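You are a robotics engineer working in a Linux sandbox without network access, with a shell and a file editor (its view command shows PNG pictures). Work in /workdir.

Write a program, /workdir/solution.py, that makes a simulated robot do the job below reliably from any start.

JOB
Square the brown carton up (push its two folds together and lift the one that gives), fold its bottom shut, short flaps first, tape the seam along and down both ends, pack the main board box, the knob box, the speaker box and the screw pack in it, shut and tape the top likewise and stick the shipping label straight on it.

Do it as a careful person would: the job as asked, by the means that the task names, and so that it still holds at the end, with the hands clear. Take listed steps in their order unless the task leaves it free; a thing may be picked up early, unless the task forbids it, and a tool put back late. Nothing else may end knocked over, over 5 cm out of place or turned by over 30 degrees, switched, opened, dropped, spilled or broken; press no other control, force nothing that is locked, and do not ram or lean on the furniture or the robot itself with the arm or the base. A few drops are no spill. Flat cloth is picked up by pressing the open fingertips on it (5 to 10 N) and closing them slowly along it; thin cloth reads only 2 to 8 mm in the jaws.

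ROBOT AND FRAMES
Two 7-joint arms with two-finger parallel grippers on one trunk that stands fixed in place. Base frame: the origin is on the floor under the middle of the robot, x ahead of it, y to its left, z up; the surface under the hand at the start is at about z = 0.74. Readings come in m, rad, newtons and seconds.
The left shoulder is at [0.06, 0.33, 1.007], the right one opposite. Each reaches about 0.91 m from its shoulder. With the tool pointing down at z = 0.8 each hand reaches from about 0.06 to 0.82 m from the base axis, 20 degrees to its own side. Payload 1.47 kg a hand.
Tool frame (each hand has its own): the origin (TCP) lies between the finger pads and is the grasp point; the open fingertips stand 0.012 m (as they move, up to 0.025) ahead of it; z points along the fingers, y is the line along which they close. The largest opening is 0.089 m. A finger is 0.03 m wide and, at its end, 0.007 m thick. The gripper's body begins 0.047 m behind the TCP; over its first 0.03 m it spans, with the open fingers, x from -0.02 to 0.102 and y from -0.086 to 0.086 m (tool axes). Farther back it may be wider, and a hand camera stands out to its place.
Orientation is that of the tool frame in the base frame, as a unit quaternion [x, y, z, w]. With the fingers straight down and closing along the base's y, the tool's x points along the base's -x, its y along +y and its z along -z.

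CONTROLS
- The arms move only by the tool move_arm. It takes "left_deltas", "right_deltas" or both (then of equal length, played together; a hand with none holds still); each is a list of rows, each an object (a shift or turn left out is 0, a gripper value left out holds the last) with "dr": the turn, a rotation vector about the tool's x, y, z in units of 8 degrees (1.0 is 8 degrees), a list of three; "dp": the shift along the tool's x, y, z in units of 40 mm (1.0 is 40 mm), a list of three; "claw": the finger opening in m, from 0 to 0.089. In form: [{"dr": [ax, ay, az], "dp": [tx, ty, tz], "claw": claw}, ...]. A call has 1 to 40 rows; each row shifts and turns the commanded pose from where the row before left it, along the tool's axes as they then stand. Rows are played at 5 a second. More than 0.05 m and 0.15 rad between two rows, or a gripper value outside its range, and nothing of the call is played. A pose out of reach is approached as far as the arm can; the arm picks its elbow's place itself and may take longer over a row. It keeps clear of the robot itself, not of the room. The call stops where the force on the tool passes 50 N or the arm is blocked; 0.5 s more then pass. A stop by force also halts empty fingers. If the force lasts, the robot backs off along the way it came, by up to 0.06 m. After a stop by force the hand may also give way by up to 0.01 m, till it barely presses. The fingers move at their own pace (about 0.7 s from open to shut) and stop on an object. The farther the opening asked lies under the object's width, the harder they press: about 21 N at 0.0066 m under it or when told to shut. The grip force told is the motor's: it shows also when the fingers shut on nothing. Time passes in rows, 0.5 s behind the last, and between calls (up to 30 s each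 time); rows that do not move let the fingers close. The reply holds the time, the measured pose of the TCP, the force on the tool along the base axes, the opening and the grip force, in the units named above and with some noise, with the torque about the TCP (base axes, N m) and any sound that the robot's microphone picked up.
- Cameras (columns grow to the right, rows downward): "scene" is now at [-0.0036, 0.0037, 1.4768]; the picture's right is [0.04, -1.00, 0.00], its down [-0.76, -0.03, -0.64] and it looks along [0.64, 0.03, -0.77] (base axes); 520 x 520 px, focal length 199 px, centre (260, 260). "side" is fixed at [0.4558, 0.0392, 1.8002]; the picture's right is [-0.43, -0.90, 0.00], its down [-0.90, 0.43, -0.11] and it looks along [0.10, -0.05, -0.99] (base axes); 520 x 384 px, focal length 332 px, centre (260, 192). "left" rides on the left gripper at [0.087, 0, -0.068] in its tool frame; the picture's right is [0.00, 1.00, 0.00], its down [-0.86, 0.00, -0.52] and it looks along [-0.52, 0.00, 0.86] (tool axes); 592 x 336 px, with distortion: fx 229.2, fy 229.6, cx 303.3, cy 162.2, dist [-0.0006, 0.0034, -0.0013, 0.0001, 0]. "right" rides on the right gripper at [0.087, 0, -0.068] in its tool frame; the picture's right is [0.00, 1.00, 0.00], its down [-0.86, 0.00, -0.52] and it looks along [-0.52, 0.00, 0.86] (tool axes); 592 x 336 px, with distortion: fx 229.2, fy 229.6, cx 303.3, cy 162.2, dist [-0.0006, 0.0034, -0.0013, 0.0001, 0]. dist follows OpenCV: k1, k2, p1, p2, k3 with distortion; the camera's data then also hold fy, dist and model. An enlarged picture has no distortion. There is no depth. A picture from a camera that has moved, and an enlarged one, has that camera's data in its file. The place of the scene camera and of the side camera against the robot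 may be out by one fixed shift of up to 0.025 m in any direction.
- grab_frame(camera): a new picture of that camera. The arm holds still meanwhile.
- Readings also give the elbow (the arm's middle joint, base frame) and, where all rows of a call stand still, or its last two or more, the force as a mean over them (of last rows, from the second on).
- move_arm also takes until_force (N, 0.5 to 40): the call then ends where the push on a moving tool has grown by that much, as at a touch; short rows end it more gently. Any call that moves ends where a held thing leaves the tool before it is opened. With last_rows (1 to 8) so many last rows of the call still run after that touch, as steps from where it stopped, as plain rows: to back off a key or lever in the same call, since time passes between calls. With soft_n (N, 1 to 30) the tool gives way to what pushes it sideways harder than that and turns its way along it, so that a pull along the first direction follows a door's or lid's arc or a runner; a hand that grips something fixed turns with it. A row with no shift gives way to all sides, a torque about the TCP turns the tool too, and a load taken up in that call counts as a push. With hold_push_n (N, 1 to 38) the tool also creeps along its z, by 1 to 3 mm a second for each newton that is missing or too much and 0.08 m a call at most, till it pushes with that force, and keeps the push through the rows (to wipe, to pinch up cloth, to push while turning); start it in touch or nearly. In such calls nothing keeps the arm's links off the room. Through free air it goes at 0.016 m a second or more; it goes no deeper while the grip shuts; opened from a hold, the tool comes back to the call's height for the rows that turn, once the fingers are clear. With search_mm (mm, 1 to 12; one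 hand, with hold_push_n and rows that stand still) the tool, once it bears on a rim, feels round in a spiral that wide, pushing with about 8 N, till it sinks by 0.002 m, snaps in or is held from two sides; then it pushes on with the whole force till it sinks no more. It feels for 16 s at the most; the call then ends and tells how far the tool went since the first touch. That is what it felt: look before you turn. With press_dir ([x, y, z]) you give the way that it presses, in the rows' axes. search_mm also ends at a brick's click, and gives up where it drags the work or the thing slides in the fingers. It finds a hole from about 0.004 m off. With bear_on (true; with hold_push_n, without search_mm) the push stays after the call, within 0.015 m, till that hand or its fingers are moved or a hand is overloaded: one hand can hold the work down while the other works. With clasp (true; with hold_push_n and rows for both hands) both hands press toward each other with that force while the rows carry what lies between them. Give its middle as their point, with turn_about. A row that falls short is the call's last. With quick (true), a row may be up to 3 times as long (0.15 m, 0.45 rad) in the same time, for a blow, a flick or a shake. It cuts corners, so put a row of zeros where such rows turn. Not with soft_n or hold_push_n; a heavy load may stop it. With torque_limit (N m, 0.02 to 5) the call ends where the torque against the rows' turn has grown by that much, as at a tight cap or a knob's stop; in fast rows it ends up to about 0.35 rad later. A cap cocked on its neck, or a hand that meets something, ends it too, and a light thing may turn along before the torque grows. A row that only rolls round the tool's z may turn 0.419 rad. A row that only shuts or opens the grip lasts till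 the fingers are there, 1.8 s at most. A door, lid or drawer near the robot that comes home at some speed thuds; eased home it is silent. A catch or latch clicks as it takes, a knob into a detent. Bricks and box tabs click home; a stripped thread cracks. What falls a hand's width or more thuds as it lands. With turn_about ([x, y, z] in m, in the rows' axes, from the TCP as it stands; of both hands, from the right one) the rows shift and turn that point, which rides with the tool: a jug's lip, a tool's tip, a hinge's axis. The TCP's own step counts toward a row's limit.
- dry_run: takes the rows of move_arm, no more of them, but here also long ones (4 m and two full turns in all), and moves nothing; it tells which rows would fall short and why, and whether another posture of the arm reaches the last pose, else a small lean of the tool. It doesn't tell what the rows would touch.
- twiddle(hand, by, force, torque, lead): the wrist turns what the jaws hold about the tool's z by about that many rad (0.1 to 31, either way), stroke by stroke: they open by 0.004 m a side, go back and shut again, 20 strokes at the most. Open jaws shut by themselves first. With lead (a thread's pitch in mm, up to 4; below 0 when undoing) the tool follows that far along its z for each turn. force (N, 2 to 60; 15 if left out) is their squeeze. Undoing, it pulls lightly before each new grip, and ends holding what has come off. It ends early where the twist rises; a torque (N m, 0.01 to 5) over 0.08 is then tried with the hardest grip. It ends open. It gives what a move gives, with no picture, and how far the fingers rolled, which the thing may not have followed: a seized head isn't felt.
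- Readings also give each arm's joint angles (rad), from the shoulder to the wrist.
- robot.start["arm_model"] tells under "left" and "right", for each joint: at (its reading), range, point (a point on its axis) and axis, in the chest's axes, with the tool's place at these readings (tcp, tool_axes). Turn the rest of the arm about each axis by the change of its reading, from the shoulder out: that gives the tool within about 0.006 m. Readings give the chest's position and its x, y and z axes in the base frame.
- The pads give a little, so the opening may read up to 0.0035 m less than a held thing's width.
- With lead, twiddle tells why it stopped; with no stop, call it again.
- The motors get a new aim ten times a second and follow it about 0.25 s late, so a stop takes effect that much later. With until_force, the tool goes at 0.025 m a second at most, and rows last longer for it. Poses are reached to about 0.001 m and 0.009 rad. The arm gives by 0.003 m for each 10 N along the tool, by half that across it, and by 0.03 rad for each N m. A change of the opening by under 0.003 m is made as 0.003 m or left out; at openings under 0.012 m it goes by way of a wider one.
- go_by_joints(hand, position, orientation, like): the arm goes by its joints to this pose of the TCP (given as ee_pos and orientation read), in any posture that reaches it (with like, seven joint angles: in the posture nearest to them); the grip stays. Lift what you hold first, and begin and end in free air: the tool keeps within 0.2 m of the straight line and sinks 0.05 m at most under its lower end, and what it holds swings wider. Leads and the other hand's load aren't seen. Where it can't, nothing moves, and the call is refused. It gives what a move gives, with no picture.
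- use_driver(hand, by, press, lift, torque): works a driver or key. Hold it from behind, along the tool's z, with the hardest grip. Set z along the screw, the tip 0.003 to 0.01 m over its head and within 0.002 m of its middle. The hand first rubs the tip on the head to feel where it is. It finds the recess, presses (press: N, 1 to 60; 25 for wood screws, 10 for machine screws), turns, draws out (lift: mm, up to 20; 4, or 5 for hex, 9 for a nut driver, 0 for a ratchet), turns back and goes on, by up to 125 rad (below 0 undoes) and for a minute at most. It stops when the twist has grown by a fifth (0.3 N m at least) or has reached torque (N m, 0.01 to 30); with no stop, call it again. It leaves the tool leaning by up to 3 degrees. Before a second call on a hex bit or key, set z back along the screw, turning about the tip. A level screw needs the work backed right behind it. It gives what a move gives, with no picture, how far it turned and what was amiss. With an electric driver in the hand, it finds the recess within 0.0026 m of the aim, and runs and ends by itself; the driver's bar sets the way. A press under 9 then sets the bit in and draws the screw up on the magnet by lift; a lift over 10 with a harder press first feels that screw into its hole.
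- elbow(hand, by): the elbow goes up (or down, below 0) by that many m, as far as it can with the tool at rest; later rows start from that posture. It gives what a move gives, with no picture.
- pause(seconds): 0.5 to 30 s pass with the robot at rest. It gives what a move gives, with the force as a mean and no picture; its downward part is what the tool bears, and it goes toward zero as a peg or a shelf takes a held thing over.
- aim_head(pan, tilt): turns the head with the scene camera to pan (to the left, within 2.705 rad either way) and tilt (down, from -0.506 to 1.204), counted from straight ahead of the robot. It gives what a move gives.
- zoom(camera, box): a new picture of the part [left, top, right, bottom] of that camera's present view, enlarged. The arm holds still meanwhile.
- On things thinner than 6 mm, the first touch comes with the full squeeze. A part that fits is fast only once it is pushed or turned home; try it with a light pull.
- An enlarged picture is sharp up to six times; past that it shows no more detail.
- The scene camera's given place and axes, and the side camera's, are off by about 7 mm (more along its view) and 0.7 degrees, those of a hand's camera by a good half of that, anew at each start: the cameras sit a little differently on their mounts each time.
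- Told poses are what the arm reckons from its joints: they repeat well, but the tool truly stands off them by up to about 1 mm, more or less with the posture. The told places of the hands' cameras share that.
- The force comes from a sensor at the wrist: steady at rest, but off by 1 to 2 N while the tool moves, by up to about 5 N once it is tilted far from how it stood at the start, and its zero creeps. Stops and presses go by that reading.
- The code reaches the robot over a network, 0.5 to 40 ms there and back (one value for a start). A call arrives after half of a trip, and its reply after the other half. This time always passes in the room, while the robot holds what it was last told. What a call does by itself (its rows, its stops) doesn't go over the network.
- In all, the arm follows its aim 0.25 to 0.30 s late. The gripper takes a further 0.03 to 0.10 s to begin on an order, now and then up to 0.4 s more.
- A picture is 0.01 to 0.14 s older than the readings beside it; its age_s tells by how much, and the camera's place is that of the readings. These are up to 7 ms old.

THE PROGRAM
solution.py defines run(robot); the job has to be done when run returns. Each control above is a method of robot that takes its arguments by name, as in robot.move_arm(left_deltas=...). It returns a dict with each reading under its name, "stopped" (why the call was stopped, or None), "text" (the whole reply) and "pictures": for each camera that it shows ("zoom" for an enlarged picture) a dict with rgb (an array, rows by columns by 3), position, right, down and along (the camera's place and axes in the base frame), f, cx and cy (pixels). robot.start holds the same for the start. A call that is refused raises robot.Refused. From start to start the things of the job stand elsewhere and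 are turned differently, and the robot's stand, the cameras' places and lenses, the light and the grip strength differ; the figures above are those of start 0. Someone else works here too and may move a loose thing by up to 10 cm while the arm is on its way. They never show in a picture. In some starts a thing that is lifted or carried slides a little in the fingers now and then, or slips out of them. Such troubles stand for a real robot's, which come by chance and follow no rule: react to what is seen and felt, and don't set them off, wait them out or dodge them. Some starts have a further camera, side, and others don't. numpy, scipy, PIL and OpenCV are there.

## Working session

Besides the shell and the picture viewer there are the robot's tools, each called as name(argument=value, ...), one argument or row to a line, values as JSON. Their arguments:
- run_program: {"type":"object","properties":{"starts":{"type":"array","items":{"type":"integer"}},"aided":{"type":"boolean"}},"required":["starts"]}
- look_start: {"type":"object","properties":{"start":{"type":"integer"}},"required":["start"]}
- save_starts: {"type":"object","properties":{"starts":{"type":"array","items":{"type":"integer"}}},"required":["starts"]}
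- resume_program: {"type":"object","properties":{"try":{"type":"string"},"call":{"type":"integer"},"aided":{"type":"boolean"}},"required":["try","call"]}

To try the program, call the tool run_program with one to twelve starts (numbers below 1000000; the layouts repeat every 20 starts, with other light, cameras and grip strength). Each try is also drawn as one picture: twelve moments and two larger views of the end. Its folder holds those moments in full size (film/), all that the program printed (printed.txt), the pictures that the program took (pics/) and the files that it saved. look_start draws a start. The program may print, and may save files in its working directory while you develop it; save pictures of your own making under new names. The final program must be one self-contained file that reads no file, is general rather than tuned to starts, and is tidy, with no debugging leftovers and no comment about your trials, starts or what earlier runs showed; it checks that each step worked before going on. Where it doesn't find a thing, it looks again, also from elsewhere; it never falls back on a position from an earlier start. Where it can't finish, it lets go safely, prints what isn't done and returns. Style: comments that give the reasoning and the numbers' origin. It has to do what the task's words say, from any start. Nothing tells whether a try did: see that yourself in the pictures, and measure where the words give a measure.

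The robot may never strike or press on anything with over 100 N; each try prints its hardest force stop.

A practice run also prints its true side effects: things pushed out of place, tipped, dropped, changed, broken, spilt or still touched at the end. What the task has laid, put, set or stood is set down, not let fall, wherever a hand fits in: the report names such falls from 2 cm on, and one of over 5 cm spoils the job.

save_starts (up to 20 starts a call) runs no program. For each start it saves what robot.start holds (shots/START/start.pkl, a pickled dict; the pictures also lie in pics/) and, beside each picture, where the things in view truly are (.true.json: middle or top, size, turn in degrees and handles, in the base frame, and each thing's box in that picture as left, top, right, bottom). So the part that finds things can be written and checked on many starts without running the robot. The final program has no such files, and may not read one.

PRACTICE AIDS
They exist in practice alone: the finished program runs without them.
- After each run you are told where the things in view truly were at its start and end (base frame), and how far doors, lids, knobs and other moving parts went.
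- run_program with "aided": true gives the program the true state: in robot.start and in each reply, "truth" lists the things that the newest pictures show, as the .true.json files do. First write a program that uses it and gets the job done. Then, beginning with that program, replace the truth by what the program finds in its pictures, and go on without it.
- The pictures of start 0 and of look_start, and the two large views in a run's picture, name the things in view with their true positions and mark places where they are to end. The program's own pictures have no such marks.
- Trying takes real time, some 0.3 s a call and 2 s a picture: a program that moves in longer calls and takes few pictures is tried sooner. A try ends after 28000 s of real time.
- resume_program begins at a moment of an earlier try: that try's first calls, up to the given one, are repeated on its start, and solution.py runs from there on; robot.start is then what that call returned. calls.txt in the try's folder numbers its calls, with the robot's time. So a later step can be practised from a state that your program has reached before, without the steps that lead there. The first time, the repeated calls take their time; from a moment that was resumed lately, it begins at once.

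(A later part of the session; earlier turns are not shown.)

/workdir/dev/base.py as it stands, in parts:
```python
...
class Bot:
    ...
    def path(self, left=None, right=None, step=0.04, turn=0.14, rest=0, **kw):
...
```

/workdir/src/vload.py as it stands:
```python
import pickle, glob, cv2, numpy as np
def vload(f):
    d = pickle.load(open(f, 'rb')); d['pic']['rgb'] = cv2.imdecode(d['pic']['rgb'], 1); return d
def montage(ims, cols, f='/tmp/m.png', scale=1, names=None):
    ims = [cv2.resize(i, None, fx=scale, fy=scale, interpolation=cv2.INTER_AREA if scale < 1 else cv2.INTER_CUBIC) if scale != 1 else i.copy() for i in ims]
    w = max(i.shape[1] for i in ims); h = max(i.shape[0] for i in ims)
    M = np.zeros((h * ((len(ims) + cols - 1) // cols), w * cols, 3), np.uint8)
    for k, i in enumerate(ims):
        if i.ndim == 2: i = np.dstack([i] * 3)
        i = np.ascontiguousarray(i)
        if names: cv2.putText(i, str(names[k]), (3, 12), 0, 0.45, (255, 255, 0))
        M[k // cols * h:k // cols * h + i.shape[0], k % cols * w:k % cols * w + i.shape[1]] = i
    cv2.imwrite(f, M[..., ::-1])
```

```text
truly, parts that move: brown carton back bottom flap turns from 90 (shut) to 0 (open) degrees: 0 at the start, -0.1 to 90.3 on the way, 90 at the end; brown carton front bottom flap turns from 90 (shut) to 0 (open) degrees: 0 at the start, -0.2 to 90.3 on the way, 90 at the end; brown carton left bottom flap turns from 90 (shut) to 0 (open) degrees: 0 at the start, 0 to 112.8 on the way, 89.7 at the end; brown carton back wall turns from 90 (shut) to 0 (open) degrees: 178 at the start, 45 to 178 on the way, 90.3 at the end; brown carton left wall turns from 90 (shut) to 0 (open) degrees: 2 at the start, 2 to 135 on the way, 89.7 at the end; brown carton back top flap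 turns from 90 (shut) to 0 (open) degrees: 0 at the start, -2.1 to 90.3 on the way, 90.1 at the end; brown carton left top flap turns from 90 (shut) to 0 (open) degrees: 0 at the start, 0 to 110.7 on the way, 89.9 at the end; brown carton front top flap turns from 90 (shut) to 0 (open) degrees: 0 at the start, -0.3 to 90.3 on the way, 90.1 at the end
The carton is packed, taped and labelled.

start 132: the program ran to its end; ended at 1245 s after 614 calls; force stops 0; side effects: none; picture: runs/083_start132/film.png
truly, at the start (base frame, m): brown carton middle [0.456, -0.193, 0.742], turned -77.0 degrees; main board box middle [0.404, 0.038, 0.753], turned -105.0 degrees; brown carton inside top [0.415, -0.202, 0.833], turned -77.0 degrees; knob box middle [0.621, 0.226, 0.754], turned 86.0 degrees; speaker box middle [0.513, 0.136, 0.755], turned -59.0 degrees; screw pack middle [0.419, 0.142, 0.756], turned -115.0 degrees; shipping label middle [0.618, 0.055, 0.815], turned -93.0 degrees; brown carton back wall middle [0.495, -0.369, 0.752], turned to 178.0 degrees (shut 90.0, open 0.0); brown carton back top flap middle [0.587, -0.348, 0.752], turned to 0.0 degrees (shut 90.0, open 0.0); brown carton back bottom flap middle [0.404, -0.389, 0.752], turned to 0.0 degrees (shut 90.0, open 0.0); label feeder middle [0.644, 0.054, 0.777], turned -93.0 degrees; brown carton left wall middle [0.45, -0.169, 0.749], turned to 2.0 degrees (shut 90.0, open 0.0); brown carton front top flap middle [0.547, -0.172, 0.742], turned to 0.0 degrees (shut 90.0, open 0.0); brown carton left top flap middle [0.538, -0.149, 0.749], turned to 0.0 degrees (shut 90.0, open 0.0); brown carton front bottom flap middle [0.364, -0.214, 0.742], turned to 0.0 degrees (shut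 90.0, open 0.0); brown carton left bottom flap middle [0.363, -0.188, 0.749], turned to 0.0 degrees (shut 90.0, open 0.0)
truly, at the end (base frame, m): brown carton middle [0.504, -0.296, 0.79], turned -179.0 degrees; main board box middle [0.551, -0.264, 0.76], turned 93.0 degrees; brown carton inside top [0.503, -0.204, 0.748], turned -179.0 degrees; knob box middle [0.45, -0.272, 0.761], turned 90.0 degrees; speaker box middle [0.534, -0.192, 0.762], turned 1.0 degrees; screw pack middle [0.463, -0.192, 0.764], turned 166.0 degrees; shipping label middle [0.496, -0.168, 0.84], turned -89.0 degrees; brown carton front top flap middle [0.503, -0.25, 0.838], turned to 90.1 degrees (shut 90.0, open 0.0); brown carton right top flap middle [0.428, -0.204, 0.834], turned to 89.9 degrees (shut 90.0, open 0.0); brown carton right wall middle [0.383, -0.206, 0.79], turned to 87.9 degrees (shut 90.0, open 0.0); blue tape gun middle [0.599, -0.559, 0.769], turned 3.0 degrees; brown carton left top flap middle [0.571, -0.204, 0.834], turned to 89.9 degrees (shut 90.0, open 0.0); brown carton back top flap middle [0.495, -0.158, 0.838], turned to 90.1 degrees (shut 90.0, open 0.0); brown carton front bottom flap middle [0.503, -0.25, 0.742], turned to 90.0 degrees (shut 90.0, open 0.0)
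truly, parts that move: brown carton back wall turns from 90 (shut) to 0 (open) degrees: 178 at the start, 45 to 178 on the way, 92.1 at the end; brown carton back top flap turns from 90 (shut) to 0 (open) degrees: 0 at the start, -1.6 to 90.3 on the way, 90.1 at the end; brown carton back bottom flap turns from 90 (shut) to 0 (open) degrees: 0 at the start, -0.1 to 90.3 on the way, 90 at the end; brown carton left wall turns from 90 (shut) to 0 (open) degrees: 2 at the start, 2 to 135 on the way, 87.9 at the end; brown carton front top flap turns from 90 (shut) to 0 (open) degrees: 0 at the start, -0.3 to 90.3 on the way, 90.1 at the end; brown carton left top flap turns from 90 (shut) to 0 (open) degrees: 0 at the start, 0 to 112.9 on the way, 89.9 at the end; brown carton front bottom flap turns from 90 (shut) to 0 (open) degrees: 0 at the start, -0.1 to 90.3 on the way, 90 at the end; brown carton left bottom flap turns from 90 (shut) to 0 (open) degrees: 0 at the start, 0 to 110.9 on the way, 89.7 at the end
Trouble trying to tape the top: the gun has slid in the fingers
The carton is packed, taped and labelled.

start 133: the program ran to its end; ended at 1141 s after 556 calls; force stops 0; side effects: none; picture: runs/083_start133/film.png
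truly, at the start (base frame, m): brown carton middle [0.36, -0.083, 0.742], turned -93.0 degrees; main board box middle [0.417, 0.318, 0.753], turned -161.0 degrees; brown carton inside top [0.318, -0.081, 0.833], turned -93.0 degrees; knob box middle [0.304, 0.31, 0.754], turned 27.0 degrees; speaker box middle [0.422, 0.106, 0.755], turned 46.0 degrees; screw pack middle [0.331, 0.083, 0.756], turned 6.0 degrees; shipping label middle [0.505, 0.139, 0.815], turned -88.0 degrees; brown carton left wall middle [0.361, -0.058, 0.749], turned to 2.0 degrees (shut 90.0, open 0.0); brown carton left top flap middle [0.451, -0.062, 0.749], turned to 0.0 degrees (shut 90.0, open 0.0); brown carton front top flap middle [0.454, -0.088, 0.742], turned to 0.0 degrees (shut 90.0, open 0.0); brown carton left bottom flap middle [0.271, -0.053, 0.749], turned to 0.0 degrees (shut 90.0, open 0.0); brown carton front bottom flap middle [0.266, -0.078, 0.742], turned to 0.0 degrees (shut 90.0, open 0.0); brown carton back wall middle [0.351, -0.263, 0.752], turned to 178.0 degrees (shut 90.0, open 0.0); label feeder middle [0.531, 0.14, 0.777], turned -88.0 degrees; brown carton back top flap middle [0.445, -0.267, 0.752], turned to 0.0 degrees (shut 90.0, open 0.0); brown carton back bottom flap middle [0.257, -0.258, 0.752], turned to 0.0 degrees (shut 90.0, open 0.0)
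truly, at the end (base frame, m): brown carton middle [0.502, -0.295, 0.79], turned -180.0 degrees; main board box middle [0.554, -0.263, 0.76], turned 94.0 degrees; brown carton inside top [0.501, -0.203, 0.748], turned -180.0 degrees; knob box middle [0.449, -0.269, 0.761], turned 89.0 degrees; speaker box middle [0.535, -0.191, 0.762], turned -89.0 degrees; screw pack middle [0.464, -0.189, 0.764], turned -17.0 degrees; shipping label middle [0.497, -0.168, 0.84], turned -90.0 degrees; blue tape gun middle [0.469, -0.523, 0.769], turned 20.0 degrees; brown carton front top flap middle [0.501, -0.249, 0.838], turned to 90.1 degrees (shut 90.0, open 0.0); brown carton right top flap middle [0.428, -0.203, 0.834], turned to 89.9 degrees (shut 90.0, open 0.0); brown carton right wall middle [0.382, -0.204, 0.79], turned to 88.7 degrees (shut 90.0, open 0.0); brown carton left top flap middle [0.57, -0.203, 0.834], turned to 89.9 degrees (shut 90.0, open 0.0); brown carton back top flap middle [0.496, -0.157, 0.838], turned to 90.1 degrees (shut 90.0, open 0.0); brown carton front bottom flap middle [0.501, -0.249, 0.742], turned to 90.0 degrees (shut 90.0, open 0.0)
truly, parts that move: brown carton left wall turns from 90 (shut) to 0 (open) degrees: 2 at the start, 2 to 135 on the way, 88.7 at the end; brown carton left top flap turns from 90 (shut) to 0 (open) degrees: 0 at the start, 0 to 111.5 on the way, 89.9 at the end; brown carton front top flap turns from 90 (shut) to 0 (open) degrees: 0 at the start, -0.2 to 90.3 on the way, 90.1 at the end; brown carton left bottom flap turns from 90 (shut) to 0 (open) degrees: 0 at the start, 0 to 110.3 on the way, 89.7 at the end; brown carton front bottom flap turns from 90 (shut) to 0 (open) degrees: 0 at the start, -0.1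 to 90.3 on the way, 90 at the end; brown carton back wall turns from 90 (shut) to 0 (open) degrees: 178 at the start, 45 to 178 on the way, 91.3 at the end; brown carton back top flap turns from 90 (shut) to 0 (open) degrees: 0 at the start, -2.3 to 90.3 on the way, 90.1 at the end; brown carton back bottom flap turns from 90 (shut) to 0 (open) degrees: 0 at the start, -0.2 to 90.3 on the way, 90 at the end
The carton is packed, taped and labelled.
```

```bash
cd /workdir; python3 - <<'E'
import glob, cv2, numpy as np, sys
sys.path.insert(0,'src')
from vload import montage
ims=[];names=[]
for s in (121,122,124,126,136,137,138,139,131,125,132,133):
    f=sorted(glob.glob('runs/083_start%d/pics/*zoom.png'%s))[-1]
    ims.append(cv2.imread(f)[...,::-1]); names.append('%d %s'%(s,f.split('/')[-1][:3]))
montage(ims,4,scale=0.72,names=names)
E
```

```text
(no output)
```

View /tmp/m.png

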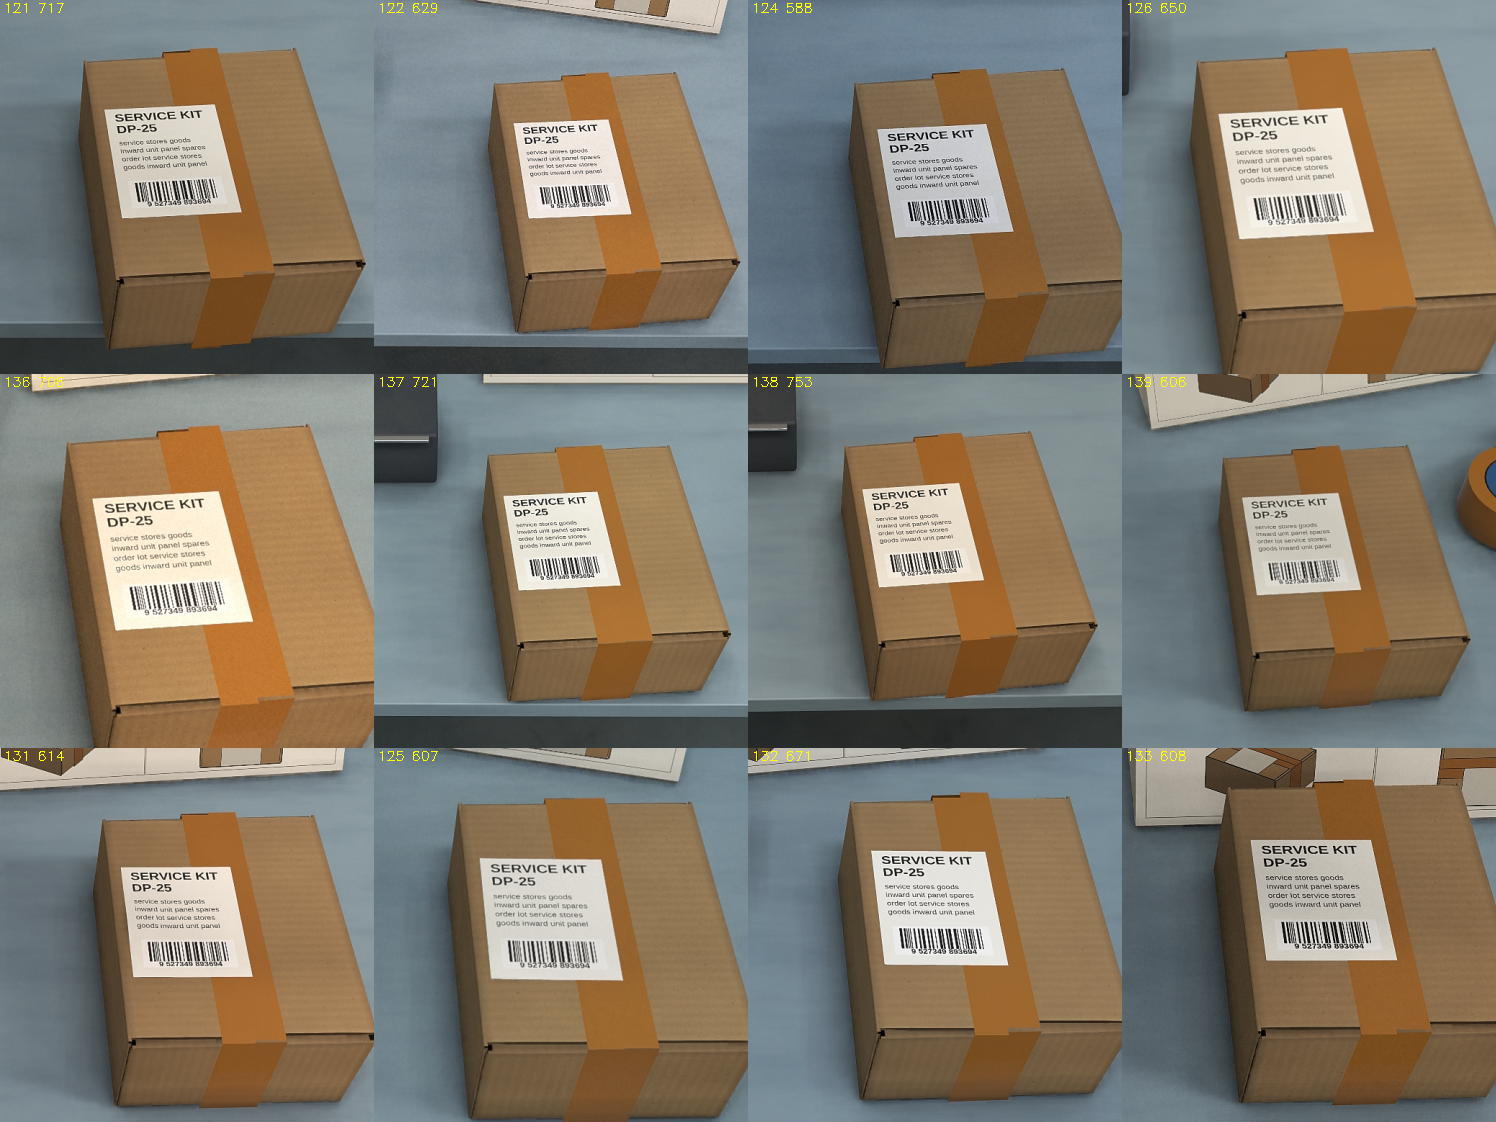

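```bash
cd /workdir && cmp solution.py src/sol_083.py && echo same && wc -l solution.py && python3 -m py_compile solution.py && echo compiles; echo '--- imports'; grep -nE '^\s*(import|from) ' solution.py; echo '--- file access / truth / debugging'; grep -nE 'open\(|imread|imwrite|pickle|np\.load|np\.save|\.save\(|truth|DEBUG|debug|TODO|XXX' solution.py; echo '--- remarks on trials'; grep -niE '\b(trial|trials|practice|earlier run|start [0-9]+|starts [0-9]+|batch)\b' solution.py; echo '--- run()'; awk '/^def run\(/,0' solution.py
```

```text
same
2021 solution.py
compiles
--- imports
7:from its description. Sizes and colours are the things' own, and the hands' poses at a thing follow from those sizes.
9:import math
10:import re
11:from collections import Counter
12:from contextlib import suppress
13:from itertools import islice, product
14:from typing import NamedTuple
16:import cv2
17:import numpy as np
18:from scipy.optimize import least_squares
19:from scipy.spatial.transform import Rotation
--- file access / truth / debugging
--- remarks on trials
193:    """The kinematics of one arm. Every method works on a batch of postures."""
--- run()
def run(robot):
    """A step that goes wrong, in whatever way, is begun again with the hands clear."""
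    job = Job(robot)
    steps = job.steps()
    for done, (what, step) in enumerate(steps):
        for _ in range(5):
            try:
                step()
                break
            except Exception as trouble:
                print('Trouble trying to %s: %s' % (what, trouble))
                job.let_go(keep=('label',))
        else:
            job.let_go()
            print('Not done: ' + '; '.join(what for what, _ in steps[done:]))
            return
    print('The carton is packed, taped and labelled.')
```

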